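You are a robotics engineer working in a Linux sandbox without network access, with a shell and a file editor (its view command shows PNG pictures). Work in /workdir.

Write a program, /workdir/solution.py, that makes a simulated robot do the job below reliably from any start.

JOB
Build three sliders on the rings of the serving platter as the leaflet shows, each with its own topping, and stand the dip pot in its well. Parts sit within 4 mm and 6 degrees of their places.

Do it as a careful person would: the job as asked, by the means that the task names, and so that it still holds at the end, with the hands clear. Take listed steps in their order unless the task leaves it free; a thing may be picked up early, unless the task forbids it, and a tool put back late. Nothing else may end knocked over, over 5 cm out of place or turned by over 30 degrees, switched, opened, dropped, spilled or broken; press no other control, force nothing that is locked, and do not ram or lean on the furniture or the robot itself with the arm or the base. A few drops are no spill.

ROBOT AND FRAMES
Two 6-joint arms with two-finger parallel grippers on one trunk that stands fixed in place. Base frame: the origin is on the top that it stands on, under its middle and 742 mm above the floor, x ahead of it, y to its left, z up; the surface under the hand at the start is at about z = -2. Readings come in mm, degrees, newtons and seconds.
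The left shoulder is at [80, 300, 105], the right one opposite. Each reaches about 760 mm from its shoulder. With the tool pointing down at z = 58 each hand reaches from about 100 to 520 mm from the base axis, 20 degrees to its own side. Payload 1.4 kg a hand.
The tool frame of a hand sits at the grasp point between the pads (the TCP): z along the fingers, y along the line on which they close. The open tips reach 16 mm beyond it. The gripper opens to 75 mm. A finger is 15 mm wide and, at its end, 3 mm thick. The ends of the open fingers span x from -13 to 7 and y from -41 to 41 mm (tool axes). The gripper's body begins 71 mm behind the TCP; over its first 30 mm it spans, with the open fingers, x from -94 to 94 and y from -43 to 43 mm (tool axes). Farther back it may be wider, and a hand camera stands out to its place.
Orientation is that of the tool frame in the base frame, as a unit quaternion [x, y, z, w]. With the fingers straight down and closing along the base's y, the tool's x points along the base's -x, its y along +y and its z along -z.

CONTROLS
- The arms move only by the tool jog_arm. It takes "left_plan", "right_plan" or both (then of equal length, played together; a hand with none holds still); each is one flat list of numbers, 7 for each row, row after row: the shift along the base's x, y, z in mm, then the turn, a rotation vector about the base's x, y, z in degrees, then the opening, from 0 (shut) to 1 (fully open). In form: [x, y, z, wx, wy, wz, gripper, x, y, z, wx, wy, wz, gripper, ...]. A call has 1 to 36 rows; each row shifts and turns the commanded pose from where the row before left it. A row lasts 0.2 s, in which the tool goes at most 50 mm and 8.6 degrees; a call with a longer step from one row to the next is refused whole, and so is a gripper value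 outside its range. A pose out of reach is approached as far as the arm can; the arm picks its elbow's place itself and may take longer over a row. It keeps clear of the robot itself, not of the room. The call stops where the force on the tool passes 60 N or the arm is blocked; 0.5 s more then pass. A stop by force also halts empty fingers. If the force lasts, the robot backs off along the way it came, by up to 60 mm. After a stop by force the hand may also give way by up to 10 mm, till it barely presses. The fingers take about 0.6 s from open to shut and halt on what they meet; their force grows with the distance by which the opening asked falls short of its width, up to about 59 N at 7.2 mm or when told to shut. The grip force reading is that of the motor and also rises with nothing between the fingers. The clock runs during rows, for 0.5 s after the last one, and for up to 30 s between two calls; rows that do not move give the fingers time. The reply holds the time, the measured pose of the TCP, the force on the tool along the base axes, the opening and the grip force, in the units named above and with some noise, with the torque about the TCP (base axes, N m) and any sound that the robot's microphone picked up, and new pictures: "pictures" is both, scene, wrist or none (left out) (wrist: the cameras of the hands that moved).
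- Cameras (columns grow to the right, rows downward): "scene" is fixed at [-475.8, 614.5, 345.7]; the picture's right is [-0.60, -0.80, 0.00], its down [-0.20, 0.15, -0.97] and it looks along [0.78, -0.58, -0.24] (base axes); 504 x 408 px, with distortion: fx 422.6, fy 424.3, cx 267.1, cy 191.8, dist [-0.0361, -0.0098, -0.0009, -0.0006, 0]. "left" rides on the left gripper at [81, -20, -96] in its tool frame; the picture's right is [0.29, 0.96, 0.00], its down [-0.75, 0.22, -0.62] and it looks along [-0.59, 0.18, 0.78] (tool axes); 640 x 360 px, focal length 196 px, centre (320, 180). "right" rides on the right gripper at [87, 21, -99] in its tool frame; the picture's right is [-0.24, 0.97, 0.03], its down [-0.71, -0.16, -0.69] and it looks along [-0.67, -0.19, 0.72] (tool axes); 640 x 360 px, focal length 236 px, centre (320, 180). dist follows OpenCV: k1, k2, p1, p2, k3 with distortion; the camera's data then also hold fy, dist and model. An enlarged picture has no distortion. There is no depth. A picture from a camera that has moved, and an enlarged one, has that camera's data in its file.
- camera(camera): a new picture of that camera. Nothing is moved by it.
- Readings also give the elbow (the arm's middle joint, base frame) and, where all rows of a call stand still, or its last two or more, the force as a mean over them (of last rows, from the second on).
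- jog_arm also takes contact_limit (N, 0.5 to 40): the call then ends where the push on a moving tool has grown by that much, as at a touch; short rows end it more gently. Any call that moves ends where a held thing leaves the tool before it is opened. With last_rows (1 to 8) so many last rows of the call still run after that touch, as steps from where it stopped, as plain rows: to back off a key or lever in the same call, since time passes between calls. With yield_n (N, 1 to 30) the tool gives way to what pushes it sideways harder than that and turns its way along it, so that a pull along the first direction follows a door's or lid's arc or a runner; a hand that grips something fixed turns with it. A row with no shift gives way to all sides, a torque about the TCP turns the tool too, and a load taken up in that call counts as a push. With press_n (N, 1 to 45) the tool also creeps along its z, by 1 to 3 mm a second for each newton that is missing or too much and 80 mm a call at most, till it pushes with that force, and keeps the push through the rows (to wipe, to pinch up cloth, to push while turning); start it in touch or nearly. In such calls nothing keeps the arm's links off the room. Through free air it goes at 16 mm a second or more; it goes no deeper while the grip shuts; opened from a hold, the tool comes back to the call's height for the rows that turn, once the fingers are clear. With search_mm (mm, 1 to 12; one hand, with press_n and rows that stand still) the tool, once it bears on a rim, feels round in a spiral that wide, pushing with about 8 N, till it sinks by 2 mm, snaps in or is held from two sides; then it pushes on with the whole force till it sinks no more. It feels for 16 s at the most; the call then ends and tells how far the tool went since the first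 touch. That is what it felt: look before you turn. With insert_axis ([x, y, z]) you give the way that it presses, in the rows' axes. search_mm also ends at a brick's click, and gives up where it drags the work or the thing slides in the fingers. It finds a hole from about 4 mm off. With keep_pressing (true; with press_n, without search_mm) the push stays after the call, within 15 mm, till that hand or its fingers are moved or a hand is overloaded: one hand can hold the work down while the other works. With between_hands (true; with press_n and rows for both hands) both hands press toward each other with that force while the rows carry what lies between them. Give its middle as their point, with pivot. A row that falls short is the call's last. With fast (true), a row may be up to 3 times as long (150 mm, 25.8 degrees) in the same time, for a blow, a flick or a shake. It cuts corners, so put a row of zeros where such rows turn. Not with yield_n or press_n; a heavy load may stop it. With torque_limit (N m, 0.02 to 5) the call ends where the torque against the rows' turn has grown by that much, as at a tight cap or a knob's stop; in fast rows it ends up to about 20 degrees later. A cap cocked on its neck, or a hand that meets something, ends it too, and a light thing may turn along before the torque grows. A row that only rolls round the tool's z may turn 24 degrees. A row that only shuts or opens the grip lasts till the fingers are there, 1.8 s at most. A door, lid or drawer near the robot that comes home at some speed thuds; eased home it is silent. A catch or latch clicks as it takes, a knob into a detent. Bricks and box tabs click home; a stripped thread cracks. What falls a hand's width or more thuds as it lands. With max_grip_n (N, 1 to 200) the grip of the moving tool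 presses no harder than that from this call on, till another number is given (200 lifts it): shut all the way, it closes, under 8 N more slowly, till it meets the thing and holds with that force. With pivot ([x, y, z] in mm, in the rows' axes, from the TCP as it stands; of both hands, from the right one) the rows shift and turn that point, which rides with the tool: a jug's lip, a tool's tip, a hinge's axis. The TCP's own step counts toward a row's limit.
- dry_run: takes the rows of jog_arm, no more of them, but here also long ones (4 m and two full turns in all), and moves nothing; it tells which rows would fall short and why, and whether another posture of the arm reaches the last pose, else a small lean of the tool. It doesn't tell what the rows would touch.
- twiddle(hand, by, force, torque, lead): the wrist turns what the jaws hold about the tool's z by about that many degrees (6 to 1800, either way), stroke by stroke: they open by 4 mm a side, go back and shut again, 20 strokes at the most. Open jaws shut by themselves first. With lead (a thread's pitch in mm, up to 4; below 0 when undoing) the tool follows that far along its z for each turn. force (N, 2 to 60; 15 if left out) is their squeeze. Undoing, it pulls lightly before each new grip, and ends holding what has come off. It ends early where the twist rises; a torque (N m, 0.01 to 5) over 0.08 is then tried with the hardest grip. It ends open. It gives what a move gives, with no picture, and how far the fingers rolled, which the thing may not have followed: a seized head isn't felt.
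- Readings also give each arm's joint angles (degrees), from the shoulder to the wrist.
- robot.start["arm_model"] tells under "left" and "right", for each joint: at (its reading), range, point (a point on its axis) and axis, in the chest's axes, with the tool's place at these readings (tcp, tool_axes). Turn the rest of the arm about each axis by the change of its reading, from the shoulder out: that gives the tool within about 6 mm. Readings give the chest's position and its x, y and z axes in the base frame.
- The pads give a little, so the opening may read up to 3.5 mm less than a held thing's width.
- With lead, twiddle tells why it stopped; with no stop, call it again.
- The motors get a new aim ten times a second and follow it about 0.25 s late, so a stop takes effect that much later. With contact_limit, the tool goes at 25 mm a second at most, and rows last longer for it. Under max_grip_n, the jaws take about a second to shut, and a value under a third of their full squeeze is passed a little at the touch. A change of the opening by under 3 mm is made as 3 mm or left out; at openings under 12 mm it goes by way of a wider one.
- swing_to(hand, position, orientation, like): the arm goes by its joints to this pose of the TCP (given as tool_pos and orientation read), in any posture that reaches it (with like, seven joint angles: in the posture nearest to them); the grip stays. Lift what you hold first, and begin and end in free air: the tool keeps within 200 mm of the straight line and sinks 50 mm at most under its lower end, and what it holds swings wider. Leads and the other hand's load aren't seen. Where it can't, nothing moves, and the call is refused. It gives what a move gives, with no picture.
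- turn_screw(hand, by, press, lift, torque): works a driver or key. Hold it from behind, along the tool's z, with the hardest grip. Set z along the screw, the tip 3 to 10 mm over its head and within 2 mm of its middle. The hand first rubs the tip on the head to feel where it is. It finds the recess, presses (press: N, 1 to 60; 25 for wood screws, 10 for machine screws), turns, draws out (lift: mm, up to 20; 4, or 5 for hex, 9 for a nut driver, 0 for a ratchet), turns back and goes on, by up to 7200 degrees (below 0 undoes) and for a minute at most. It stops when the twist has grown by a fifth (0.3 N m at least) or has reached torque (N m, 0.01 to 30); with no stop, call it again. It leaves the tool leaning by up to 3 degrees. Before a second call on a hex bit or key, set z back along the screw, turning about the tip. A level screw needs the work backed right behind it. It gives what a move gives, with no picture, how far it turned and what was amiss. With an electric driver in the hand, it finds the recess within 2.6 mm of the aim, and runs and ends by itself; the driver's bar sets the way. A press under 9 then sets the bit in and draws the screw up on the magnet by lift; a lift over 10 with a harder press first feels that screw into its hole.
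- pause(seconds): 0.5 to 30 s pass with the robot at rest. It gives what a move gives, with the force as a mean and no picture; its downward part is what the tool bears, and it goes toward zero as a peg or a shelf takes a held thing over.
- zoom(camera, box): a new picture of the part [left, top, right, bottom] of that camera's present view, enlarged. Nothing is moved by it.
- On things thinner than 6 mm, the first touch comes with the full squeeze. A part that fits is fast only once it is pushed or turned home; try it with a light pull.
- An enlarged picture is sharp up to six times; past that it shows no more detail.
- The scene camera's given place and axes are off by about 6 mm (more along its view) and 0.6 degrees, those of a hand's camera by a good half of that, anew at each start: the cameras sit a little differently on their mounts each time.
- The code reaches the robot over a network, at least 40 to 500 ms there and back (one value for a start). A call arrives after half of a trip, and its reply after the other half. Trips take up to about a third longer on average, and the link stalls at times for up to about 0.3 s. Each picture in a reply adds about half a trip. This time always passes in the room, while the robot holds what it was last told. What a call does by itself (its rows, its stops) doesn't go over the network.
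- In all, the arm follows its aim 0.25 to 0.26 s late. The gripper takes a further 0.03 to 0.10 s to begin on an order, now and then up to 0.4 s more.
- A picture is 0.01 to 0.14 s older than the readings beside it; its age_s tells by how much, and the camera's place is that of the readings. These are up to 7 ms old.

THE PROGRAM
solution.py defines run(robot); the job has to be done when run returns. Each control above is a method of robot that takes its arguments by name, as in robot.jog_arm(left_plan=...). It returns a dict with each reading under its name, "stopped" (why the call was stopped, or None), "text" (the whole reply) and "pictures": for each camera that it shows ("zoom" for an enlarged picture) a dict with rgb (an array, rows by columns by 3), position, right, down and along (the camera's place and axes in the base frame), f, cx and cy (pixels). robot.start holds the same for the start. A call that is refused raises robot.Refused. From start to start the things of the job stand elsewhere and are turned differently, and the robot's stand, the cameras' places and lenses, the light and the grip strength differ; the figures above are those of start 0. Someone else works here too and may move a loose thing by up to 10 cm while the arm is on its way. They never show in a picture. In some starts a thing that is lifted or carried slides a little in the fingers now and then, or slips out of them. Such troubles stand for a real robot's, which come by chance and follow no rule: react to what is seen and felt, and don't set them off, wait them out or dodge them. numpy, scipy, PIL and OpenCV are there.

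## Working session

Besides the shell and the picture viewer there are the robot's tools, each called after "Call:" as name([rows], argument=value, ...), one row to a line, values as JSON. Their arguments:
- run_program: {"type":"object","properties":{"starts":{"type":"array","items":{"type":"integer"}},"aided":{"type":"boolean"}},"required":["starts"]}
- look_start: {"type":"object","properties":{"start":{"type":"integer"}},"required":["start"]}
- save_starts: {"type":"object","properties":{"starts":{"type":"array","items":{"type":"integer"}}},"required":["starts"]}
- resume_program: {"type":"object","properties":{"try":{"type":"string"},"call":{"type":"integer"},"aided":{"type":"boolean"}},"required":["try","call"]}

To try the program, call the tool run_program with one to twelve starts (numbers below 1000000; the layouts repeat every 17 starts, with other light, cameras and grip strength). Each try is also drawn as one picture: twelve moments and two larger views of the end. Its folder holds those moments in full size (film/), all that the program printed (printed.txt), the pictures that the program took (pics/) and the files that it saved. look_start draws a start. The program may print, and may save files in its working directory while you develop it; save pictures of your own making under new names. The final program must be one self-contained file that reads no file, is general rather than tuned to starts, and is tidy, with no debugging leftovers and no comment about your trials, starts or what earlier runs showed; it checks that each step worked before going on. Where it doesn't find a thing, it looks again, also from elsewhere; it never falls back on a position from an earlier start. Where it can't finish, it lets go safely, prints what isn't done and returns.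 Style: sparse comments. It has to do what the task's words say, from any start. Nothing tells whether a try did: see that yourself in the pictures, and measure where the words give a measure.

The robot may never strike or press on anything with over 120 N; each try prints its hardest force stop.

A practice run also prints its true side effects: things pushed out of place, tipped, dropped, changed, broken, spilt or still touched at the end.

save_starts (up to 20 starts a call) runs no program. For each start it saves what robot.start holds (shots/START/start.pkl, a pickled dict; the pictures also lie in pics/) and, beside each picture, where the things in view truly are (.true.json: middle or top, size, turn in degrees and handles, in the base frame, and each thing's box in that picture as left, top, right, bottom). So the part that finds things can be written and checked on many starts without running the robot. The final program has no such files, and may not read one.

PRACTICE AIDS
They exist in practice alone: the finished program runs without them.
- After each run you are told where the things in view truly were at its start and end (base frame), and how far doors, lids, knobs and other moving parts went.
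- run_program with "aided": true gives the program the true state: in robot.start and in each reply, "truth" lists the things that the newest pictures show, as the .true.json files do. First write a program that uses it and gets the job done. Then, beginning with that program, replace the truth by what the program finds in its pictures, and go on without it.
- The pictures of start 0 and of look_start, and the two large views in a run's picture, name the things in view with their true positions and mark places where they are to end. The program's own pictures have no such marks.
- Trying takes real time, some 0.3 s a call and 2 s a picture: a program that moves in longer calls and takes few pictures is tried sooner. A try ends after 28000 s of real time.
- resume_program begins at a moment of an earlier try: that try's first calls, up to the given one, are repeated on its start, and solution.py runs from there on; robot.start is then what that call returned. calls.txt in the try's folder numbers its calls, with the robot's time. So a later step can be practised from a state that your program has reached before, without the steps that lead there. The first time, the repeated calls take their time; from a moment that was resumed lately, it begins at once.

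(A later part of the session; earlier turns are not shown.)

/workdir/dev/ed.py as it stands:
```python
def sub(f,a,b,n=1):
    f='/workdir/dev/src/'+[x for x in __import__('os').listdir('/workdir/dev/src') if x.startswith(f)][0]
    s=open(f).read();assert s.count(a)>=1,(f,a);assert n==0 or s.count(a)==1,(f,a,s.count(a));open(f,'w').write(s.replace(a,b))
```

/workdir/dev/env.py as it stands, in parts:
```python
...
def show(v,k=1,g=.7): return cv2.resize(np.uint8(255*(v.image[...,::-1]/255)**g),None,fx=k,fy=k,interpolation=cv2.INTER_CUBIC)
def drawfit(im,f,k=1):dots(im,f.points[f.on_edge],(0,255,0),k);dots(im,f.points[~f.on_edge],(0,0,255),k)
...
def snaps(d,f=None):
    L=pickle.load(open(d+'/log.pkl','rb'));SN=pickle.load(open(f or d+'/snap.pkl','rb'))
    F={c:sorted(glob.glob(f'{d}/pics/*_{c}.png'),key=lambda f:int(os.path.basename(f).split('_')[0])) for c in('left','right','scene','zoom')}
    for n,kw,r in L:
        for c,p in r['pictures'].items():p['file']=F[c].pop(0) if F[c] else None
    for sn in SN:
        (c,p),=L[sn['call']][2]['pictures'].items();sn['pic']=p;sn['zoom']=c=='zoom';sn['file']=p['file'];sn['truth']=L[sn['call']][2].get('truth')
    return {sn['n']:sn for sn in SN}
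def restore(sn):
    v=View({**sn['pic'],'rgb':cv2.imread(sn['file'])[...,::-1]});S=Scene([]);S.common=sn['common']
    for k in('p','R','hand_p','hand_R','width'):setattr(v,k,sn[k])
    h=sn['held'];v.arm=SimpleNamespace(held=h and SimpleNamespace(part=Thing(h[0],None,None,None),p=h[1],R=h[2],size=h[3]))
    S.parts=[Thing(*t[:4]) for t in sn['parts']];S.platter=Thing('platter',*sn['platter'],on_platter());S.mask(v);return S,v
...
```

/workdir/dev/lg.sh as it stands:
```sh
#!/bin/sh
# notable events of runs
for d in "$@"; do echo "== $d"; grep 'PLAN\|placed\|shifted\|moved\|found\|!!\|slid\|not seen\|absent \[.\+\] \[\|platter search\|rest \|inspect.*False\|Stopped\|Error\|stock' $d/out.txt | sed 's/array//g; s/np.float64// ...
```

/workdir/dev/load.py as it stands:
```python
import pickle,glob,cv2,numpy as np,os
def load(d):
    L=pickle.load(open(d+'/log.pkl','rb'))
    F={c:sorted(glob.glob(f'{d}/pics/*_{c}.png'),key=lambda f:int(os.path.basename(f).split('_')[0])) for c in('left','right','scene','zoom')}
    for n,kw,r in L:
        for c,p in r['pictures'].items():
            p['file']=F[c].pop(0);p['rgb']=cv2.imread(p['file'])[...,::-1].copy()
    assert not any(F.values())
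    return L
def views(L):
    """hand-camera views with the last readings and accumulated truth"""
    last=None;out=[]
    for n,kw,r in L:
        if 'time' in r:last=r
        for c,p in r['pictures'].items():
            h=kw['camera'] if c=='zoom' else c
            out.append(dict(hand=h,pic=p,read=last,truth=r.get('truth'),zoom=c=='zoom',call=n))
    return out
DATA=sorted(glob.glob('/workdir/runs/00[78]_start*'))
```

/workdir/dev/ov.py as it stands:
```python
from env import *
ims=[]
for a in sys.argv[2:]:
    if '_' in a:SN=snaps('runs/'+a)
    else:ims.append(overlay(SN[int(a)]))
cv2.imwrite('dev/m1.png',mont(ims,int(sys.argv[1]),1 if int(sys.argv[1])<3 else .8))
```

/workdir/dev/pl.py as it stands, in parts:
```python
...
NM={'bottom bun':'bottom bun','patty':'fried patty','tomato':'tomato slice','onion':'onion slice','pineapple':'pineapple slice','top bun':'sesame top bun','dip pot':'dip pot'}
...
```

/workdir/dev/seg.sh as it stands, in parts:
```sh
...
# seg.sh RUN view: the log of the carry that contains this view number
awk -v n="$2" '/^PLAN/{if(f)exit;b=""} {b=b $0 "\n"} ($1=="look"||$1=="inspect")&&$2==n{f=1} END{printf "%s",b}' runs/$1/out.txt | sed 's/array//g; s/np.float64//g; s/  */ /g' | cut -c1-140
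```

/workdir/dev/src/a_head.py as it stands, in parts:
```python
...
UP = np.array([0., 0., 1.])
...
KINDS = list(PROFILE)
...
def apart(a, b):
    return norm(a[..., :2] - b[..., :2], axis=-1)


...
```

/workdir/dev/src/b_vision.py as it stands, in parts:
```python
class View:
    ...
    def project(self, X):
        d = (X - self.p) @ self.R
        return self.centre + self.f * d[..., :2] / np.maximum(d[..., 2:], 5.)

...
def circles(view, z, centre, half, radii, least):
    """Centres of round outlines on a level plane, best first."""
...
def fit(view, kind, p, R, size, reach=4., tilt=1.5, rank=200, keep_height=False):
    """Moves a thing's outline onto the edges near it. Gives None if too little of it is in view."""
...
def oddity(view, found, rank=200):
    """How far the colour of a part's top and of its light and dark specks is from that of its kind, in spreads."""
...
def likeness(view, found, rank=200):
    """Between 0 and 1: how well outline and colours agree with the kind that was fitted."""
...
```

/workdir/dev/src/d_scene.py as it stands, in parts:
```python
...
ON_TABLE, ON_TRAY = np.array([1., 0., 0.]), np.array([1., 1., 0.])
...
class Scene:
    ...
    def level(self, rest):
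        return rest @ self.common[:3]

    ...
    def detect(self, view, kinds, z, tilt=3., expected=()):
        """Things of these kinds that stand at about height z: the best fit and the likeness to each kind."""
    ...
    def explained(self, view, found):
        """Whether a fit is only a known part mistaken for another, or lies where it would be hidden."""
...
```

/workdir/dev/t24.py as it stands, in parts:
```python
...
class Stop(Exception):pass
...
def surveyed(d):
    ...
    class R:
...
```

```bash
cd /workdir && for r in runs/02[0-9]_*; do awk -v r=${r#runs/} '/^PLAN/{p=$0} /left the tool/{s=$5; f=1; q=p} f&&/found |placed.*array|Stopped/{sub(/tilt.*/,"",q); print r, "row", s, "|", q, "|", $0; f=0}' $r/out.txt 2>/dev/null; done | sed 's/  */ /g' | cut -c1-190
```

```text
020_start2 row 6 | PLAN bottom bun [ 0. -32. 0.] right [ 367.1 -126.9 23.3] | found bottom bun [ 302.3 -156.3 39.3] [0.1 0. 1. ]
020_start4 row 3 | PLAN pineapple [ 97. -32. 30.] left [ 304.4 -159.7 10.2] | found pineapple [ 307.4 -162.7 7.2] [ 0. -0. 1.]
023_start5 row 3 | PLAN pineapple [ 97. -32. 30.] right [ 247.7 -159.1 4.6] | found pineapple [ 253.3 -162.9 -2. ] [0. 0. 1.]
024_start2 row 3 | PLAN bottom bun [ 97. -32. 0.] right [ 256.3 -492.8 -0.3] | found bottom bun [ 253.4 -492.9 -1.2] [-0. -0. 1.]
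024_start6 row 2 | PLAN tomato [-97. -32. 30.] left [292.3 351.9 1.9] | placed tomato (array([-6.3, 6.7, 0. ]), array([-0.2, 0.1]))
024_start7 row 1 | PLAN tomato [-97. -32. 30.] right [139.2 33.7 44.2] | placed tomato (array([ 0.7, -2.7, -0.1]), array([0.1, 0.2]))
025_start12 row 3 | PLAN patty [ 97. -32. 16.] left [310.8 308.6 -2.7] | found patty [317.6 308.3 -7.8] [-0. 0. 1.]
025_start12 row 3 | PLAN top bun [ 97. -32. 41.] right [122.2 89.9 52.4] | placed top bun (array([1.1, 1.4, 0.1]), array([ 0. , -0.1]))
026_start3 row 6 | PLAN top bun [-97.5 -31.1 40. ] left [472.2 66.2 4.2] | found top bun [489. 62.1 4.4] [-0. 0. 1.]
028_start214 row 20 | PLAN top bun [-98.7 -31.4 40. ] right [ 348.5 -371.3 1. ] | found top bun [223.5 -74.1 29.1] [-0.1 0.1 1. ]
029_start210 row 11 | PLAN pineapple [ 98.1 -32.4 30. ] right [ 336.5 -233.9 2.9] | found pineapple [ 362.7 -114.9 1.6] [ 0. -0. 1.]
029_start213 row 11 | PLAN tomato [-98.4 -32. 30. ] left [236.5 327.2 -1.8] | found tomato [291.8 295.3 -6.3] [-0. -0. 1.]
029_start215 row 3 | PLAN patty [-98.1 -31.1 16. ] left [326.3 122.9 29.9] | found tomato [328.2 120.8 28.1] [-0. -0. 1.]
```

```bash
cd /workdir && cat dev/t24.py; cat dev/env.py; for r in runs/02[5-9]_*; do n=$(grep -c "^stock" $r/out.txt); [ $n -gt 1 ] && echo $r $(grep "^stock" $r/out.txt | sed 's/\] \[.*//; s/stock//'); done
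```

```text
# offline survey on logged runs: t24.py [-v] RUN..
from env import *
from pl import NM
import io,contextlib
class Stop(Exception):pass
def lazy(d):
    L=pickle.load(open(d+'/log.pkl','rb'))[:60]
    F={c:sorted(glob.glob(f'{d}/pics/*_{c}.png'),key=lambda f:int(os.path.basename(f).split('_')[0])) for c in('left','right','scene','zoom')}
    for n,kw,r in L:
        for c,p in r['pictures'].items():p['file']=F[c].pop(0);p['rgb']=cv2.imread(p['file'])[...,::-1].copy()
    return L
def surveyed(d):
    L=lazy(d)
    class R:
        start=L[0][2];i=0
        def __getattr__(s,n):
            def f(**kw):
                s.i+=1;assert L[s.i][0]==n,(s.i,n,L[s.i][0]);return L[s.i][2]
            return f
    J=Job(R());S=J.scene;ts=S.take_stock
    def once():
        S.lack=ts();raise Stop
    S.take_stock=once
    with contextlib.redirect_stdout(io.StringIO()) as o:
        try:J.survey()
        except Stop:pass
    T={(t['name'],*t['centre']):t for n,kw,r in L[:J.robot.i+1] for t in r.get('truth') or [] if 'centre' in t}
    return J,list(T.values()),o.getvalue()
if __name__=='__main__':
  for d in [a for a in sys.argv[1:] if a!='-v']:
    t0=time.time();J,T,o=surveyed(d);S=J.scene;rows=[];false=[]
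    for th,v in S.votes.items():
        t=min([t for t in T if t['name'] in NM.values()],key=lambda t:apart(np.array(t['centre']),th.p));top=sorted(v,key=v.get)[::-1]
        if apart(np.array(t['centre']),th.p)<25:
            k=[k for k in NM if NM[k]==t['name']][0];o2=[x for x in top if x!=k][0];rows.append((v[k],k[:3],v[o2],o2[:3],th.p[:2].round()))
        else:false.append((max(v[k] for k in KINDS),top[0][:3],v[top[0]],top[1][:3],th.p[:2].round()))
    f=lambda r:'%.1f %s/%.1f %s'%r[:4]+(str(r[4]) if '-v' in sys.argv else '')
    P=[t for t in T if t['name'].startswith('serv')][0];bad=[p.kind for p in S.parts if not any(t['name']==NM[p.kind] and apart(np.array(t['centre']),p.p)<25 for t in T)]
    n=30 if '-v' in sys.argv else 3
    print(d[5:],S.lack,'BAD'*len(bad),'size %.3f'%(S.size*300/P['size'][0]),'weak',[f(r) for r in sorted(rows,key=lambda r:r[0])[:n]],'false',[f(r) for r in sorted(false,key=lambda r:-r[0])[:n-1]],'%.0fs'%(time.time()-t0),flush=True)
import sys,glob,time;sys.path.insert(0,'/workdir/dev')
from load import *; from mont import mont
for f in sorted(glob.glob('/workdir/dev/src/*.py')):exec(compile(open(f).read(),f,'exec'))
np.set_printoptions(precision=2,suppress=True,linewidth=200)
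def dots(im,U,col,k=1,r=12):
    for u in U: cv2.circle(im,tuple(map(int,np.clip(((u+.5)*k-.5)*16,-1e6,1e6))),r,col,-1,cv2.LINE_AA,4)
def show(v,k=1,g=.7): return cv2.resize(np.uint8(255*(v.image[...,::-1]/255)**g),None,fx=k,fy=k,interpolation=cv2.INTER_CUBIC)
def drawfit(im,f,k=1):dots(im,f.points[f.on_edge],(0,255,0),k);dots(im,f.points[~f.on_edge],(0,0,255),k)
def label(im,u,t):cv2.putText(im,t,(int(u[0])-20,int(u[1])),0,.4,(255,255,0),1,cv2.LINE_AA)
def snaps(d,f=None):
    L=pickle.load(open(d+'/log.pkl','rb'));SN=pickle.load(open(f or d+'/snap.pkl','rb'))
    F={c:sorted(glob.glob(f'{d}/pics/*_{c}.png'),key=lambda f:int(os.path.basename(f).split('_')[0])) for c in('left','right','scene','zoom')}
    for n,kw,r in L:
        for c,p in r['pictures'].items():p['file']=F[c].pop(0) if F[c] else None
    for sn in SN:
        (c,p),=L[sn['call']][2]['pictures'].items();sn['pic']=p;sn['zoom']=c=='zoom';sn['file']=p['file'];sn['truth']=L[sn['call']][2].get('truth')
    return {sn['n']:sn for sn in SN}
def restore(sn):
    v=View({**sn['pic'],'rgb':cv2.imread(sn['file'])[...,::-1]});S=Scene([]);S.common=sn['common']
    for k in('p','R','hand_p','hand_R','width'):setattr(v,k,sn[k])
    h=sn['held'];v.arm=SimpleNamespace(held=h and SimpleNamespace(part=Thing(h[0],None,None,None),p=h[1],R=h[2],size=h[3]))
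    S.parts=[Thing(*t[:4]) for t in sn['parts']];S.platter=Thing('platter',*sn['platter'],on_platter());S.mask(v);return S,v
def overlay(sn,k=1):
    S,v=restore(sn);im=show(v,k);h=v.arm.held
    for kind,p,R,s,rank in [(t.kind,t.p,t.R,S.size,v.rank.get(t,0)) for t in S.parts+[S.platter] if t is S.platter or not S.covered(t)]+([(h.part.kind,v.hand_p+v.hand_R@h.p,v.hand_R@h.R,h.size,200)] if h else []):
        f=fit(v,kind,p,R,s,8.,1.5,rank)
        if f and norm(p-v.p)<400:
            drawfit(im,f,k);label(im,f.points.mean(0)*k,f'{kind[:3]} m{f.match:.2f} s{f.shown:.2f} L{likeness(v,f,rank):.2f}')
    label(im,(25,12),str(sn['n']));return im
def light(d):
    L=pickle.load(open(d+'/log.pkl','rb'))
    for p in L[0][2]['pictures'].values():p['rgb']=np.zeros((2,2,3))
    return L
runs/025_start13 ['patty' [
runs/025_start14 ['top bun', 'top bun' ['top bun' ['top bun' [
runs/028_start213 ['bottom bun' [
runs/028_start229 ['bottom bun' [
runs/029_start213 ['bottom bun' ['bottom bun' ['bottom bun' [
```

```bash
cd /workdir && sh dev/lg.sh runs/029_start215 | grep -v "rest " | cut -c1-110 | uniq | tail -n +14
```

```text
PLAN bottom bun [ 0. -32. 0.] left [216.6 153.3 18.2] tilt 0 turn 0 cost 0.0 None
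 placed bottom bun (([-0.4, -0.5, -0. ]), ([ 0., -0.]))
PLAN patty [-98.1 -31.3 16. ] left [332.6 512.1 6.2] tilt 0 turn 20 cost 0.2 None
 !! INJECT drop at [338.4 219.2 72.9] [-132.4 -73.3 53.7] 62.85031845460677
 placed patty None
 found patty [338.9 217.5 20.2] [0. 0. 1.]
 !! doubt bottom bun [306.4 167.9 19. ]
PLAN patty [-98.1 -31.1 16. ] left [338.9 217.5 20.2] tilt 0 turn 30 cost 0.4 None
 placed patty (([-0.1, 2.7, -0.1]), ([ 0. , -0.1]))
PLAN patty [-98.1 -31.1 16. ] left [306.6 166.6 33.8] tilt 0 turn 0 cost 0.0 None
 placed patty (([-0.9, 0.6, -0.1]), ([ 0. , -0.1]))
PLAN tomato [-98.5 -31.7 30. ] left [ 257.7 -221.6 6.2] tilt 28 turn 0 cost 4.0 None
 !! INJECT drop at [316.4 140.7 82.2] [-96.6 -0.2 63.1] 35.81652315441985
 placed tomato None
 found tomato [298.3 167.2 47.2] [-0. -0. 1.]
 !! doubt patty [216.2 152.5 34.1]
PLAN onion [ -0.2 -32. 30. ] right [ 291.5 -292.2 6.3] tilt 20 turn 0 cost 2.0 None
 !! INJECT drop at [255. 99.6 84.6] [-29.7 29. 66.1] 64.5307772920494
 placed onion None
 found onion [256.6 104.2 19.7] [-0. -0. 1.]
 !! doubt dip pot [184. 70.7 13.1]
 !! doubt patty [215.5 152.1 33.6]
PLAN onion [ -0.2 -32. 30. ] left [256.6 104.2 19.7] tilt 0 turn -10 cost 0.0 None
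 placed onion (([ 0.1, -0.6, 0. ]), ([-0.2, 0.1]))
PLAN tomato [-98.4 -31.7 30. ] left [298.3 167.2 47.2] tilt 0 turn 0 cost 0.0 None
 found tomato [299.5 170.3 47.2] [ 0. -0.1 1. ]
 placed onion (([ 0.1, -0.6, 0. ]), ([-0.2, 0.1]))
PLAN tomato [-98.4 -31.7 30. ] left [299.5 170.3 47.2] tilt 0 turn 0 cost 0.0 None
 found tomato [301.1 165. 49.2] [-0. 0. 1.]
 placed onion (([ 0.1, -0.6, 0. ]), ([-0.2, 0.1]))
PLAN tomato [-98.4 -31.7 30. ] left [301.1 165. 49.2] tilt 0 turn 0 cost 0.0 None
 found tomato [300.2 170.8 47.8] [ 0.1 -0.1 1. ]
 placed onion (([ 0.1, -0.6, 0. ]), ([-0.2, 0.1]))
PLAN tomato [-98.4 -31.7 30. ] left [300.2 170.8 47.8] tilt 0 turn 0 cost 0.0 None
 found tomato [326.3 122.9 29.9] [ 0.1 -0.3 1. ]
 !! doubt patty [305.7 168.2 33.8]
PLAN patty [-98.1 -31.1 16. ] left [326.3 122.9 29.9] tilt 10 turn 0 cost 1.4 [-25. 45. 0.]
 !! stopped in row 3 (left hand): the held thing left the tool; the commanded pose is now the measured one []
 found tomato [328.2 120.8 28.1] [-0. -0. 1.]
PLAN patty [-98.1 -31.1 16. ] left [328.2 120.8 28.1] tilt 0 turn 0 cost 0.8 [-25. 45. 0.]
 placed patty (([ 68.8, 71.6, -14.8]), ([-0.1, -0. ]))
PLAN patty [-98.1 -31.1 16. ] left [305.7 168.2 33.8] tilt 0 turn 0 cost 0.0 None
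 !! doubt bottom bun [305.3 167.1 18.8]
PLAN bottom bun [-98. -32. 0.] left [303.6 169.7 33.7] tilt 0 turn 0 cost 0.7 [-112. 45. 0.]
 placed bottom bun (([-12.1, 72.3, 0.1]), ([0.1, 0. ]))
PLAN bottom bun [-98. -32. 0.] left [305.3 167.1 18.8] tilt 0 turn 0 cost 0.0 None
 placed bottom bun (([-0.8, 0.3, -0.1]), ([-0.1, -0. ]))
 placed top bun (([ 1.3, 1.9, -0.1]), ([-0. , -0.1]))
PLAN top bun [ -0. -32.3 40. ] left [213.6 150.2 56.3] tilt 0 turn 0 cost 0.0 None
 placed top bun (([ 1.1, 1.7, -0.1]), ([-0.1, -0. ]))
```

```bash
cd /workdir && export OMP_NUM_THREADS=1 OPENBLAS_NUM_THREADS=1; n=$(grep -n "PLAN tomato.*left \[298" runs/029_start215/out.txt | cut -d: -f1); sed -n "$n,+42p" runs/029_start215/out.txt | grep -v travel | sed 's/np.float64//g; s/array//g' | cut -c1-150; python3 dev/t24.py -v runs/029_start213 runs/028_start229
```

```text
PLAN tomato [-98.4 -31.7  30. ] left [298.3 167.2  47.2] tilt 0 turn 0 cost 0.0 None
   look 208 ['pla'] absent [] [0.2 0.4 0.1] 0.9329
   rest [ 1.  0. 48.] ((0.92), ([ 1.1,  2.9, -1.3])) ((0.97), ([ 1.5,  3.2, -2.1]), ([-0.3, -5.2]))
   inspect 209 tomato True [ 1.3  2.7 -0.5] [0.3 0.3 0.1]
   inspect 210 tomato True [-0.1  0.2 -0. ] [-0.1 -0.3  0.2]
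      settle [-1.8 -0.5  7.1]
   inspect 211 tomato True [-0.1  0.1 -0. ] [-0.1 -0.1  0.3]
      settle [ 0.9 -0.5  6. ]
      settle [0.4 0.1 2.2]
      settle [0.2 0.1 0.4]
   width tomato -48.1
   look 212 ['pla'] absent [] [0.1 0.3 0.1] 0.9326
   found tomato [299.5 170.3  47.2] [ 0.  -0.1  1. ]
PLAN tomato [-98.4 -31.7  30. ] left [299.5 170.3  47.2] tilt 0 turn 0 cost 0.0 None
   look 213 ['pla'] absent [] [-0.2  0.4  0.1] 0.9326
   rest [ 1.  0. 48.] ((0.93), ([ 0.4, -0. , -1.5])) ((0.97), ([ 0.8,  0.3, -2.3]), ([-0.4, -5.2]))
   inspect 214 tomato True [ 0.3 -0.3 -0.4] [-0.2  0.2 -0. ]
   inspect 215 tomato True [-0.3  0.2 -0. ] [ 0.2 -0.2  0.2]
      settle [ 0.6 -0.2  6. ]
   inspect 216 tomato True [-0.2  0.1 -0. ] [ 0.2 -0.1  0.2]
      settle [ 0.8 -0.3  6.2]
      settle [-0.6  0.   3.3]
      settle [-0.4  1.6  1.3]
      settle [-1.2  0.2  0.4]
   width tomato -48.1
   look 217 ['pla'] absent [] [0.2 0.5 0.2] 0.9324
   look 218 ['pla'] absent [] [-0.1  0.   0.1] 0.9324
   look 219 ['top', 'pla'] absent [] [0.2 0.1 0.3] 0.9322
   found tomato [301.1 165.   49.2] [-0.  0.  1.]
PLAN tomato [-98.4 -31.7  30. ] left [301.1 165.   49.2] tilt 0 turn 0 cost 0.0 None
   look 220 ['pla'] absent [] [-0.5 -0.2 -0.1] 0.9322
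   rest [ 1.  0. 48.] ((0.9), ([-1.4,  5. , -1.4])) ((0.95), ([-0.9,  5.5, -2.3]), ([-0.3, -6. ]))
   inspect 221 tomato True [-1.8  5.  -2.3] [-0.5 -0.3 -0. ]
   inspect 222 tomato True [-0.1  0.2 -0. ] [-0.  -0.3  0.1]
      settle [-0.1 -2.4  5.8]
      settle [ 0.5 -0.3  6.2]
029_start213 ['bottom bun']  size 0.990 weak ['0.4 bot/0.0 oni[ 291. -390.]', '1.3 tom/0.5 pat[238. 323.]', '1.3 dip/0.5 pat[ 402. -387.]', '1.6 bot/0.0 top[247. 241.]', '1.9 top/0.0 bot[ 392. -456.]', '1.9 pat/0.2 oni[363. 161.]', '2.0 oni/0.0 bot[ 289. -469.]', '2.2 pin/0.0 rin[ 292. -308.]', '2.3 pat/0.1 oni[359. 242.]', '2.3 bot/0.0 top[266. 166.]', '2.3 top/0.0 oni[453. 206.]', '2.3 pat/0.1 oni[354. 324.]', '3.1 top/0.0 oni[ 377. -317.]'] false ['0.8 rin/1.7 top[204. -89.]', '0.6 rin/1.9 top[293. -51.]', '0.4 rin/1.5 top[383. -13.]', '0.1 oni/0.1 bot[ 271. -145.]', '0.1 oni/0.1 tom[ 640. -235.]', '0.1 oni/0.1 bot[382. 558.]', '0.1 oni/0.1 pat[268. 503.]', '0.1 oni/0.1 bot[421. 557.]', '0.1 pat/0.1 oni[626. -43.]', '0.0 oni/0.0 bot[266. 563.]', '0.0 oni/0.0 bot[244. 529.]'] 18s
028_start229 ['bottom bun']  size 1.001 weak ['0.4 bot/0.0 oni[ 248. -206.]', '1.0 pat/0.7 tom[401. 497.]', '1.5 tom/0.0 pat[273. 344.]', '1.6 pin/0.0 rin[ 244. -116.]', '1.7 dip/0.0 rin[ 348. -145.]', '1.7 oni/0.4 bot[ 231. -284.]', '2.1 bot/0.2 oni[309. 502.]', '2.3 top/0.0 oni[476. 367.]', '2.4 bot/0.3 oni[306. 414.]', '2.7 pat/1.5 tom[394. 414.]', '2.8 top/0.0 oni[ 355. -216.]', '3.3 pat/2.1 tom[388. 331.]', '3.9 top/0.0 oni[ 344. -302.]'] false ['0.5 rin/2.3 top[327. 101.]', '0.3 pat/0.3 dip[ 401. -124.]', '0.3 rin/1.7 top[422. 127.]', '0.3 rin/2.6 pat[233.  72.]', '0.1 oni/0.1 pat[376. 569.]', '0.1 top/0.1 tom[335. 700.]', '0.1 top/0.1 oni[404. 673.]', '0.0 dip/0.0 rin[286.  58.]', '0.0 rin/0.1 top[-56.  77.]']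 15s
```

```bash
cd /workdir && export OMP_NUM_THREADS=1 OPENBLAS_NUM_THREADS=1; grep -B1 "found tomato" runs/029_start215/out.txt | grep look | cut -c1-30; cat > dev/t41.py <<'E'
from env import *
SN=snaps('/workdir/runs/'+sys.argv[1]);kind=sys.argv[2]
for n in map(int,sys.argv[3:]):
    S,v=restore(SN[n])
    for z in np.arange(S.level(ON_TRAY),60,16):
        for f,sc in S.detect(v,KINDS,z,10.,[kind]):
            if f.kind==kind or sc.get(kind,0)>.3: print(n,round(z),f.kind,f.p.round(),round(f.match,2),{k:round(float(s),2) for k,s in sc.items() if s>.05},'odd %.1f'%oddity(v,f),S.explained(v,f))
    for t in S.parts:
        if t.kind=='patty':
            f=fit(v,t.kind,t.p,t.R,S.size,8.,.3,200,True)
            if f:print('   patty',t.p.round(),(f.p-t.p).round(1),'m %.2f odd %.1f ev %.1f'%(f.match,oddity(v,f),f.evidence))
E
python3 dev/t41.py 029_start215 tomato 212 219; python3 dev/ov.py 2 029_start215 212 214 219 216
```

```text
   look 170 ['pla'] absent [] 
   look 212 ['pla'] absent [] 
   look 219 ['top', 'pla'] abs
   look 225 ['pla'] absent [] 
   look 230 ['pla'] absent [] 
   look 236 ['top', 'pla'] abs
212 22 patty [302. 172.  40.] 0.83 {'dip pot': 0.31, 'patty': 0.95, 'tomato': 0.73, 'onion': 0.09} odd 2.0 True
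212 38 tomato [299. 170.  47.] 0.98 {'dip pot': 0.17, 'patty': 0.95, 'tomato': 0.74, 'onion': 0.09} odd 3.5 False
212 54 tomato [299. 170.  47.] 0.98 {'dip pot': 0.15, 'patty': 0.86, 'tomato': 0.74, 'onion': 0.07, 'top bun': 0.06} odd 3.5 False
   patty [215. 152.  34.] [-0.2  0.2 -1.3] m 0.93 odd 7.9 ev 57.5
   patty [306. 168.  34.] [ 0.4 -0.1 -2.3] m 0.97 odd 1.7 ev 50.7
219 6 patty [308. 171.  29.] 0.75 {'patty': 0.73, 'tomato': 0.43, 'onion': 0.08} odd 2.6 True
219 22 tomato [303. 167.  44.] 0.79 {'patty': 0.83, 'tomato': 0.69, 'onion': 0.08} odd 3.4 True
219 38 tomato [303. 167.  44.] 0.81 {'patty': 0.92, 'tomato': 0.73} odd 3.3 True
219 54 tomato [301. 165.  49.] 0.83 {'patty': 0.91, 'tomato': 0.72} odd 3.5 False
   patty [306. 168.  34.] [ 0.2  0.9 -0.8] m 0.82 odd 2.2 ev 42.5
```

View /workdir/dev/m1.png

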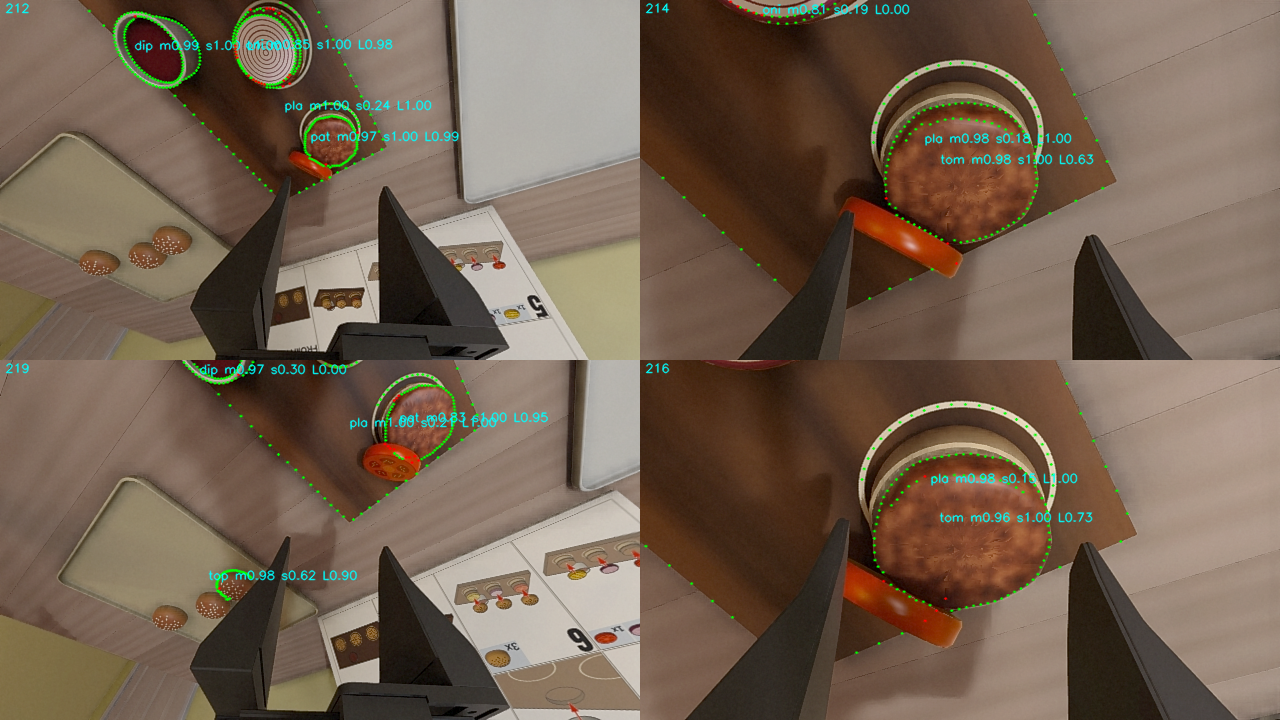

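```bash
cd /workdir && export OMP_NUM_THREADS=1 OPENBLAS_NUM_THREADS=1; python3 - <<'E'
import sys; sys.path.insert(0,'/workdir/dev')
from ed import sub
sub('d','def explained(self, view, found):','def explained(self, view, found, scores):')
sub('d','''            if (part.kind == found.kind and misses[0] < 14) or (middle[2] < top + 2 and any(misses < [22, 22, 35])):
''','''            mistaken = misses[0] < 14 and scores.get(part.kind, 0) >= scores[found.kind]
            if mistaken or (middle[2] < top + 2 and any(misses < [22, 22, 35])):
''')
sub('d','not self.explained(view, found):','not self.explained(view, found, scores):')
E
cat > dev/t42.py <<'E'
# t42.py RUN kind x y: per-view fits in the survey
from t24 import *
ims=[]
for d,kind,x,y in zip(*[iter(sys.argv[1:])]*4):
    J,T,o=surveyed(d);S=J.scene;th=min(S.votes,key=lambda t:apart(t.p,np.array([float(x),float(y)])))
    for i,v in enumerate(S.views):
        u=v.project(th.p+8*UP)
        if norm(th.p-v.p)<450 and 0<u[0]<640 and 0<u[1]<360:
            f=fit(v,kind,th.p,np.eye(3),S.size,12.,3.)
            det=[(s.kind,round(max(sc.values()),2)) for s,sc in v.detections if norm(v.project(v.p+v.R@s.d)-v.project(th.p))<15]
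            c=circles(v,S.level(ON_TRAY)+14,v.p+v.R[:,2]*150,300,np.arange(21,39,1.5),.3);k=np.flatnonzero(apart(c,th.p)<20);c2=circles(v,S.level(ON_TRAY)+14,v.p+v.R[:,2]*150,300,np.arange(21,39,1.5),.42)
            print(d[-3:],i,round(norm(th.p-v.p)),f and 'm%.2f s%.2f odd%.1f L%.2f'%(f.match,f.shown,oddity(v,f),likeness(v,f)),det,'rank',k,'of',len(c2))
            im=show(v,3,1)
            if f:drawfit(im,f,3)
            ims.append(cv2.getRectSubPix(im,(300,240),tuple(u*3)))
ims+=[0*ims[0]]*(-len(ims)%4);cv2.imwrite('/workdir/dev/m1.png',np.vstack([np.hstack(ims[i:i+4]) for i in range(0,len(ims),4)]))
E
python3 dev/t42.py runs/029_start213 "bottom bun" 291 -390 runs/028_start229 "bottom bun" 248 -206
```

```text
213 3 239 m0.26 s1.00 odd1.9 L0.00 [] rank [3] of 11
213 5 299 m0.66 s0.84 odd2.7 L0.53 [('bottom bun', np.float64(0.55))] rank [2] of 8
213 7 347 m0.61 s1.00 odd2.3 L0.45 [('bottom bun', np.float64(0.45))] rank [3] of 17
213 9 308 m0.60 s0.58 odd2.7 L0.42 [('bottom bun', np.float64(0.41))] rank [6] of 22
229 5 280 m0.59 s1.00 odd1.3 L0.42 [('bottom bun', np.float64(0.42))] rank [4] of 8
229 7 280 m0.69 s1.00 odd1.4 L0.65 [('bottom bun', np.float64(0.61))] rank [6] of 18
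```

View /workdir/dev/m1.png

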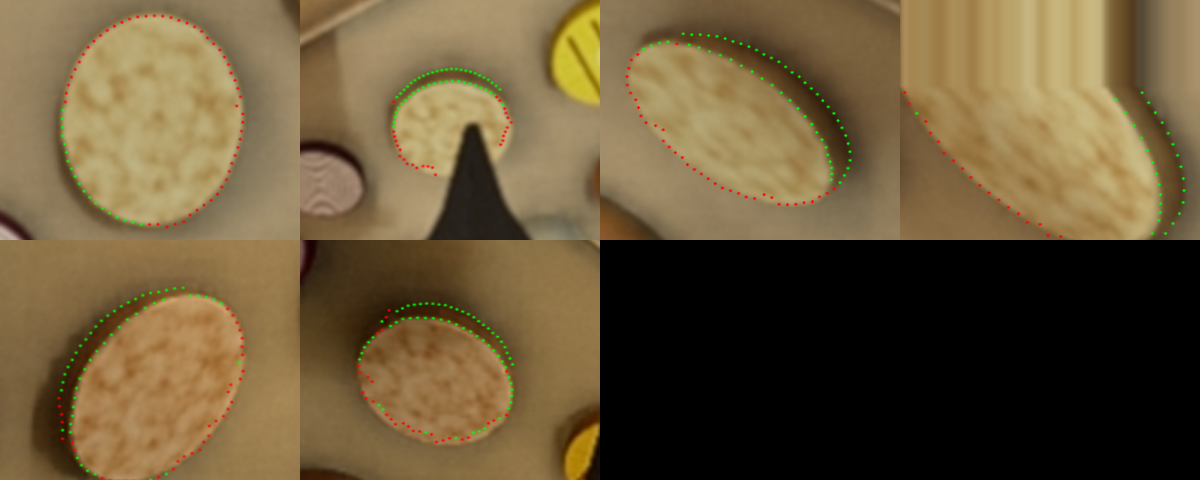

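```bash
cd /workdir && export OMP_NUM_THREADS=1 OPENBLAS_NUM_THREADS=1; cat > dev/t43.py <<'E'
# match/oddity statistics of inspected or held parts in close-ups: t43.py KINDS(comma) RUN..
from env import *
from pl import NM
kinds=sys.argv[1].split(',') if sys.argv[1]!='all' else KINDS;R={}
for d in sys.argv[2:]:
    for n,sn in snaps(d).items():
        if not sn['zoom'] or not sn['file']:continue
        h=sn['held']
        if h:
            if h[0] not in kinds:continue
            S,v=restore(sn);h=v.arm.held;f=fit(v,h.part.kind,v.hand_p+v.hand_R@h.p,v.hand_R@h.R,h.size,3.,.2);rank=200;key=(h.part.kind,'held');e=0
        else:
            c=[i for i,t in enumerate(sn['parts']) if t[4]]
            if not c:continue
            i=min(c,key=lambda i:norm(sn['parts'][i][1]-sn['hand_p']))
            if sn['parts'][i][0] not in kinds or apart(sn['parts'][i][1],sn['hand_p'])>30:continue
            S,v=restore(sn);t=S.parts[i];rank=v.rank[t]
            if t.rest is None:continue
            st=t.rest[2]>0 and t.kind!='dip pot';f=fit(v,t.kind,t.p,t.R,S.size,8.,.3 if st else 1.5,rank,st);key=(t.kind,'stack' if t.rest[2]>0 else 'tray')
            e=f and norm(np.cross(f.p-t.p,t.p-v.p))/norm(t.p-v.p)
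        if f:R.setdefault(key,[]).append((f.match,oddity(v,f,rank),d[5:].replace('_start','/'),n,e))
for k in sorted(R):
    r=R[k];print(k,len(r),'m',[f'{a[0]:.2f}@{a[2]}:{a[3]}' for a in sorted(r)[:3]],np.percentile([a[0] for a in r],[5,50]),'odd',np.percentile([min(a[1],20) for a in r],[50,95,100]).round(1),'e',np.percentile([a[4] for a in r],[50,95,100]))
E
(python3 dev/t43.py "bottom bun,dip pot,onion" runs/02[6-8]_* > /tmp/a.txt &) ; python3 dev/t43.py "patty,tomato,pineapple,top bun" runs/02[6-8]_*; sleep 8; cat /tmp/a.txt
```

```text
('patty', 'held') 180 m ['0.38@028/229:82', '0.77@027/206:92', '0.86@027/206:90'] [0.93 1.  ] odd [2.7 4.3 5.6] e [0. 0. 0.]
('patty', 'stack') 56 m ['0.96@028/214:122', '0.96@028/214:134', '0.96@026/3:82'] [0.97 1.  ] odd [2.5 3.6 4.1] e [0.28 1.02 1.27]
('patty', 'tray') 123 m ['0.89@027/209:84', '0.90@027/205:85', '0.90@027/206:61'] [0.92 0.97] odd [2.6 4.1 5.2] e [0.29 0.71 1.  ]
('pineapple', 'held') 60 m ['0.46@028/215:133', '0.83@027/206:128', '0.84@027/206:130'] [0.85 0.99] odd [3.1 5.4 5.5] e [0. 0. 0.]
('pineapple', 'stack') 19 m ['0.83@028/229:139', '0.89@028/229:148', '0.92@028/214:164'] [0.89 0.97] odd [2.4 3.5 3.9] e [0.37 0.85 1.01]
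('pineapple', 'tray') 42 m ['0.98@028/229:110', '0.99@027/206:122', '0.99@027/206:123'] [0.99 1.  ] odd [2.4 4.  4.6] e [0.33 0.78 1.06]
('tomato', 'held') 54 m ['0.72@028/213:145', '0.76@027/208:131', '0.78@027/208:129'] [0.78 0.99] odd [3.1 5.3 5.7] e [0. 0. 0.]
('tomato', 'stack') 14 m ['0.81@027/205:119', '0.81@027/208:133', '0.84@028/213:152'] [0.81 0.99] odd [2.5 3.1 3.2] e [0.51 1.48 1.61]
('tomato', 'tray') 42 m ['0.78@028/213:144', '0.79@028/213:143', '0.82@028/213:142'] [0.82 1.  ] odd [2.5 4.1 4.4] e [0.27 0.8  1.14]
('top bun', 'held') 186 m ['0.53@028/214:202', '0.67@027/212:183', '0.67@028/229:205'] [0.83 0.96] odd [2.8 4.5 5.9] e [0. 0. 0.]
('top bun', 'stack') 80 m ['0.86@027/212:182', '0.89@027/206:171', '0.89@027/208:159'] [0.89 0.97] odd [2.6 3.6 4.5] e [0.28 1.21 1.99]
('top bun', 'tray') 111 m ['0.75@028/229:202', '0.75@028/229:204', '0.85@028/215:168'] [0.88 0.97] odd [2.4 3.9 4.5] e [0.32 0.59 1.57]
('bottom bun', 'held') 160 m ['0.81@028/213:59', '0.82@028/215:53', '0.82@027/206:39'] [0.87 1.  ] odd [2.7 4.3 5.2] e [0. 0. 0.]
('bottom bun', 'stack') 43 m ['0.94@027/208:49', '0.96@027/206:34', '0.96@027/212:46'] [0.96 0.99] odd [2.4 4.2 4.9] e [0.21 0.68 0.85]
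('bottom bun', 'tray') 117 m ['0.80@028/213:57', '0.81@028/213:56', '0.83@028/229:54'] [0.85 1.  ] odd [2.4 3.5 3.7] e [0.3  0.74 0.95]
('dip pot', 'held') 60 m ['0.83@027/209:18', '0.84@027/208:15', '0.84@027/209:20'] [0.87 0.99] odd [ 3.1  5.6 17.8] e [0. 0. 0.]
('dip pot', 'stack') 16 m ['0.82@027/204:22', '0.87@028/229:28', '0.90@027/209:22'] [0.86 0.97] odd [ 2.6 10.8 15.7] e [0.45 1.45 1.47]
('dip pot', 'tray') 39 m ['0.81@027/208:13', '0.84@027/208:12', '0.84@027/208:14'] [0.84 0.96] odd [ 2.5  5.3 13.8] e [0.21 1.04 1.63]
('onion', 'held') 64 m ['0.89@028/213:164', '0.92@027/212:111', '0.96@028/229:158'] [0.97 1.  ] odd [2.7 4.  4.3] e [0. 0. 0.]
('onion', 'stack') 24 m ['0.97@028/213:171', '0.98@027/210:118', '0.98@028/214:223'] [0.98 1.  ] odd [2.6 5.4 6. ] e [0.32 0.73 0.93]
('onion', 'tray') 42 m ['0.96@027/212:109', '0.98@027/212:110', '0.99@028/213:162'] [0.99 1.  ] odd [2.1 2.9 3.5] e [0.33 0.73 0.94]
```

```bash
cd /workdir && export OMP_NUM_THREADS=1 OPENBLAS_NUM_THREADS=1; (python3 dev/t24.py runs/027_* > /tmp/a.txt &) ; python3 dev/t24.py runs/028_* runs/025_start1[2346]; sleep 5; cat /tmp/a.txt
python3 - <<'E'
import sys; sys.path.insert(0,'/workdir/dev')
from ed import sub
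sub('b','''        edges = [(here, (after - before) / 2, 'step' if kind == 'dip pot' else 'colour')]
''','''        pale = (kind == 'dip pot') | ((kind == 'bottom bun') & (here[:, 2] > 15))
        edges = [(here, (after - before) / 2, np.where(pale, 'step', 'colour'))]
''')
E
echo; (python3 dev/t24.py runs/027_* > /tmp/a.txt &) ; python3 dev/t24.py runs/028_* runs/025_start1[2346]; sleep 5; cat /tmp/a.txt;  python3 dev/t43.py "bottom bun" runs/02[6-8]_*
```

```text
028_start213 ['bottom bun']  size 0.990 weak ['0.5 bot/0.0 oni', '1.3 tom/0.4 pat', '1.4 dip/0.5 pat'] false ['0.5 rin/1.7 top', '0.4 rin/1.9 top'] 18s
028_start214 []  size 0.993 weak ['1.6 tom/0.0 pat', '1.8 oni/0.0 tom', '1.9 pin/0.0 rin'] false ['0.8 rin/2.6 top', '0.7 rin/2.9 top'] 20s
028_start215 []  size 0.995 weak ['1.3 bot/0.3 oni', '1.3 bot/0.3 oni', '1.5 top/0.0 oni'] false ['0.4 rin/2.3 top', '0.1 rin/1.3 top'] 16s
028_start229 ['bottom bun']  size 1.001 weak ['0.4 bot/0.0 oni', '1.0 pat/0.7 tom', '1.5 tom/0.0 pat'] false ['0.5 rin/2.3 top', '0.3 pat/0.3 dip'] 16s
025_start12 []  size 0.998 weak ['0.9 bot/0.0 top', '1.0 bot/0.0 oni', '1.8 bot/0.1 top'] false ['0.6 rin/2.3 top', '0.1 rin/1.2 top'] 16s
025_start13 ['patty']  size 1.005 weak ['0.2 pin/0.0 top', '0.5 pat/0.3 tom', '0.6 bot/0.1 oni'] false ['0.6 rin/2.6 top', '0.5 rin/3.1 top'] 14s
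025_start14 []  size 0.997 weak ['1.4 top/0.0 rin', '1.5 dip/0.4 pat', '1.7 bot/0.0 top'] false ['1.0 rin/2.3 top', '0.4 rin/3.0 top'] 16s
025_start16 []  size 0.997 weak ['0.7 bot/0.0 top', '0.9 bot/0.0 top', '1.3 pin/0.0 rin'] false ['0.5 rin/1.5 top', '0.3 rin/2.2 top'] 16s
027_start204 []  size 1.000 weak ['1.4 tom/0.0 pat', '1.6 bot/0.1 oni', '1.6 bot/0.2 oni'] false ['0.8 rin/1.7 pat', '0.4 rin/1.2 top'] 20s
027_start205 []  size 1.000 weak ['1.1 bot/0.1 top', '1.8 tom/0.0 pat', '1.8 bot/0.2 top'] false ['0.3 rin/2.5 top', '0.2 rin/2.8 pat'] 18s
027_start206 []  size 1.000 weak ['0.8 pat/0.4 tom', '0.9 dip/0.0 rin', '1.1 top/0.1 oni'] false ['0.6 rin/2.9 top', '0.4 rin/1.7 top'] 15s
027_start208 []  size 0.999 weak ['1.3 bot/0.3 top', '1.5 tom/0.1 pat', '1.9 pat/0.8 tom'] false ['0.7 rin/1.4 pat', '0.5 oni/0.5 pat'] 16s
027_start209 []  size 0.998 weak ['0.7 bot/0.0 oni', '1.1 bot/0.2 oni', '1.1 pat/0.4 tom'] false ['0.9 rin/2.5 pat', '0.4 rin/1.3 top'] 14s
027_start210 []  size 0.997 weak ['1.1 bot/0.0 top', '1.5 oni/0.0 tom', '1.8 bot/0.2 top'] false ['0.5 rin/2.7 top', '0.2 rin/1.5 top'] 15s
027_start211 []  size 0.999 weak ['1.3 bot/0.5 oni', '1.6 bot/0.3 top', '1.7 pin/0.0 rin'] false ['0.8 rin/2.6 pat', '0.6 rin/2.2 top'] 16s
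027_start212 []  size 0.998 weak ['1.1 pat/0.5 tom', '1.1 pin/0.0 oni', '1.5 tom/0.0 pat'] false ['0.3 rin/1.7 top', '0.3 rin/2.0 top'] 14s

028_start213 []  size 0.990 weak ['1.2 bot/0.0 oni', '1.3 tom/0.4 pat', '1.4 dip/0.5 pat'] false ['0.5 rin/1.7 top', '0.4 rin/1.9 top'] 19s
028_start214 []  size 0.993 weak ['1.6 tom/0.0 pat', '1.8 oni/0.0 tom', '1.9 pin/0.0 rin'] false ['0.8 rin/2.6 top', '0.7 rin/2.9 top'] 20s
028_start215 []  size 0.995 weak ['1.3 bot/0.3 oni', '1.4 bot/0.3 oni', '1.5 top/0.0 oni'] false ['0.4 rin/2.3 top', '0.1 rin/1.3 top'] 15s
028_start229 []  size 1.001 weak ['1.0 pat/0.7 tom', '1.5 tom/0.0 pat', '1.6 bot/0.0 oni'] false ['0.5 rin/2.3 top', '0.3 pat/0.3 dip'] 15s
025_start12 []  size 0.998 weak ['0.9 bot/0.0 top', '1.0 bot/0.0 oni', '1.8 bot/0.1 top'] false ['0.6 rin/2.3 top', '0.1 rin/1.2 top'] 16s
025_start13 ['patty']  size 1.004 weak ['0.2 pin/0.0 top', '0.5 pat/0.3 tom', '0.9 bot/0.1 oni'] false ['0.6 rin/2.6 top', '0.5 rin/3.1 top'] 15s
025_start14 []  size 0.996 weak ['1.4 top/0.0 rin', '1.5 dip/0.4 pat', '2.0 oni/0.1 tom'] false ['1.0 rin/2.3 top', '0.4 rin/3.0 top'] 15s
025_start16 []  size 0.997 weak ['0.7 bot/0.0 top', '0.9 bot/0.0 top', '1.3 pin/0.0 rin'] false ['0.5 rin/1.5 top', '0.3 rin/2.2 top'] 15s
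027_start204 []  size 1.000 weak ['1.4 tom/0.0 pat', '1.6 bot/0.1 oni', '1.6 bot/0.2 oni'] false ['0.8 rin/1.7 pat', '0.4 rin/1.2 top'] 20s
027_start205 []  size 1.000 weak ['1.6 bot/0.1 top', '1.8 bot/0.2 top', '1.8 tom/0.0 pat'] false ['0.3 rin/2.5 top', '0.2 rin/2.8 pat'] 18s
027_start206 []  size 1.000 weak ['0.8 pat/0.4 tom', '0.9 dip/0.0 rin', '1.1 top/0.1 oni'] false ['0.6 rin/2.9 top', '0.4 rin/1.7 top'] 16s
027_start208 []  size 0.999 weak ['1.5 tom/0.1 pat', '1.7 bot/0.3 top', '1.9 pat/0.8 tom'] false ['0.7 rin/1.4 pat', '0.5 oni/0.5 pat'] 17s
027_start209 []  size 0.999 weak ['0.7 bot/0.0 oni', '1.1 bot/0.2 oni', '1.1 pat/0.4 tom'] false ['0.9 rin/2.5 pat', '0.4 rin/1.3 top'] 14s
027_start210 []  size 0.998 weak ['1.4 bot/0.0 top', '1.5 oni/0.0 tom', '1.7 bot/0.2 top'] false ['0.5 rin/2.7 top', '0.2 rin/1.5 top'] 16s
027_start211 []  size 1.000 weak ['1.4 bot/0.5 oni', '1.6 bot/0.3 top', '1.7 pin/0.0 rin'] false ['0.8 rin/2.6 pat', '0.6 rin/2.2 top'] 16s
027_start212 []  size 0.998 weak ['1.1 pat/0.5 tom', '1.1 pin/0.0 oni', '1.5 tom/0.0 pat'] false ['0.3 rin/1.7 top', '0.3 rin/2.0 top'] 14s
('bottom bun', 'held') 160 m ['0.82@028/215:53', '0.85@028/214:28', '0.85@028/229:45'] [0.93 1.  ] odd [2.7 4.4 5.2] e [0. 0. 0.]
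('bottom bun', 'stack') 43 m ['0.94@027/208:49', '0.96@027/206:34', '0.96@027/212:46'] [0.96 0.99] odd [2.4 4.3 4.8] e [0.2  0.7  0.81]
('bottom bun', 'tray') 117 m ['0.84@028/229:44', '0.86@028/215:51', '0.88@028/229:43'] [0.9 1. ] odd [2.3 3.6 4. ] e [0.29 0.75 1.18]
```

```bash
cd /workdir && export OMP_NUM_THREADS=1 OPENBLAS_NUM_THREADS=1; cat > dev/t44.py <<'E'
# weakest survey parts: per-view fits
from t24 import *
ims=[]
for d in sys.argv[2:]:
    J,T,o=surveyed(d);S=J.scene;done=[]
    for th,vt in sorted(S.votes.items(),key=lambda a:-max(a[1].values())):
        t=min([t for t in T if t['name'] in NM.values()],key=lambda t:apart(np.array(t['centre']),th.p))
        kind=[k for k in NM if NM[k]==t['name']][0]
        if apart(np.array(t['centre']),th.p)>25 or t in done:continue
        done.append(t)
        if vt[kind]>float(sys.argv[1]):continue
        print(d[-3:],kind,th.p.round(),round(vt[kind],2))
        for i,v in enumerate(S.views):
            u=v.project(th.p+8*UP)
            if norm(th.p-v.p)<400 and 0<u[0]<640 and 0<u[1]<360:
                f=fit(v,kind,th.p,np.eye(3),S.size,12.,3.)
                det=[(s.kind[:3],round(float(max(sc.values())),2)) for s,sc in v.detections if norm(v.project(v.p+v.R@s.d)-v.project(th.p))<15]
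                print('   ',i,round(norm(th.p-v.p)),f and 'm%.2f s%.2f odd%.1f L%.2f'%(f.match,f.shown,oddity(v,f),likeness(v,f)),det)
                im=show(v,2,1)
                if f:drawfit(im,f,2)
                ims.append(cv2.getRectSubPix(im,(160,140),tuple(u*2)))
ims+=[0*ims[0]]*(-len(ims)%8);cv2.imwrite('/workdir/dev/m1.png',np.vstack([np.hstack(ims[i:i+8]) for i in range(0,len(ims),8)]))
E
python3 dev/t44.py 0.95 runs/025_start1[236] runs/027_start20[69]
```

```text
t12 bottom bun [194. 213.  -1.] 0.95
    6 263 m0.97 s1.00 odd1.7 L1.00 [('bot', 1.0)]
t13 bottom bun [ 245. -234.   -2.] 0.92
    5 277 m0.89 s1.00 odd2.7 L0.94 [('bot', 0.85)]
    7 290 m0.94 s1.00 odd2.9 L0.90 [('bot', 0.63)]
t13 patty [453. 518.  -3.] 0.5
    0 340 m1.00 s1.00 odd2.5 L0.96 [('pat', 0.97)]
    2 324 None []
t16 bottom bun [184. 388.   0.] 0.9
    4 266 m0.93 s1.00 odd2.3 L0.97 [('bot', 0.97)]
t16 bottom bun [174. 470.   0.] 0.68
    4 303 m0.98 s1.00 odd2.6 L0.95 [('bot', 0.95)]
206 dip pot [ 363. -582.    2.] 0.93
    1 313 None []
    3 326 m0.88 s1.00 odd1.6 L1.00 [('dip', 1.0)]
206 patty [367.  51.   2.] 0.83
    6 396 None []
    8 300 m1.00 s1.00 odd2.4 L0.97 [('pat', 0.98)]
    9 356 m0.93 s1.00 odd3.8 L0.66 [('pat', 0.62)]
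209 bottom bun [162. 449.   6.] 0.68
    4 283 m0.90 s1.00 odd2.5 L0.96 [('bot', 0.95)]
```

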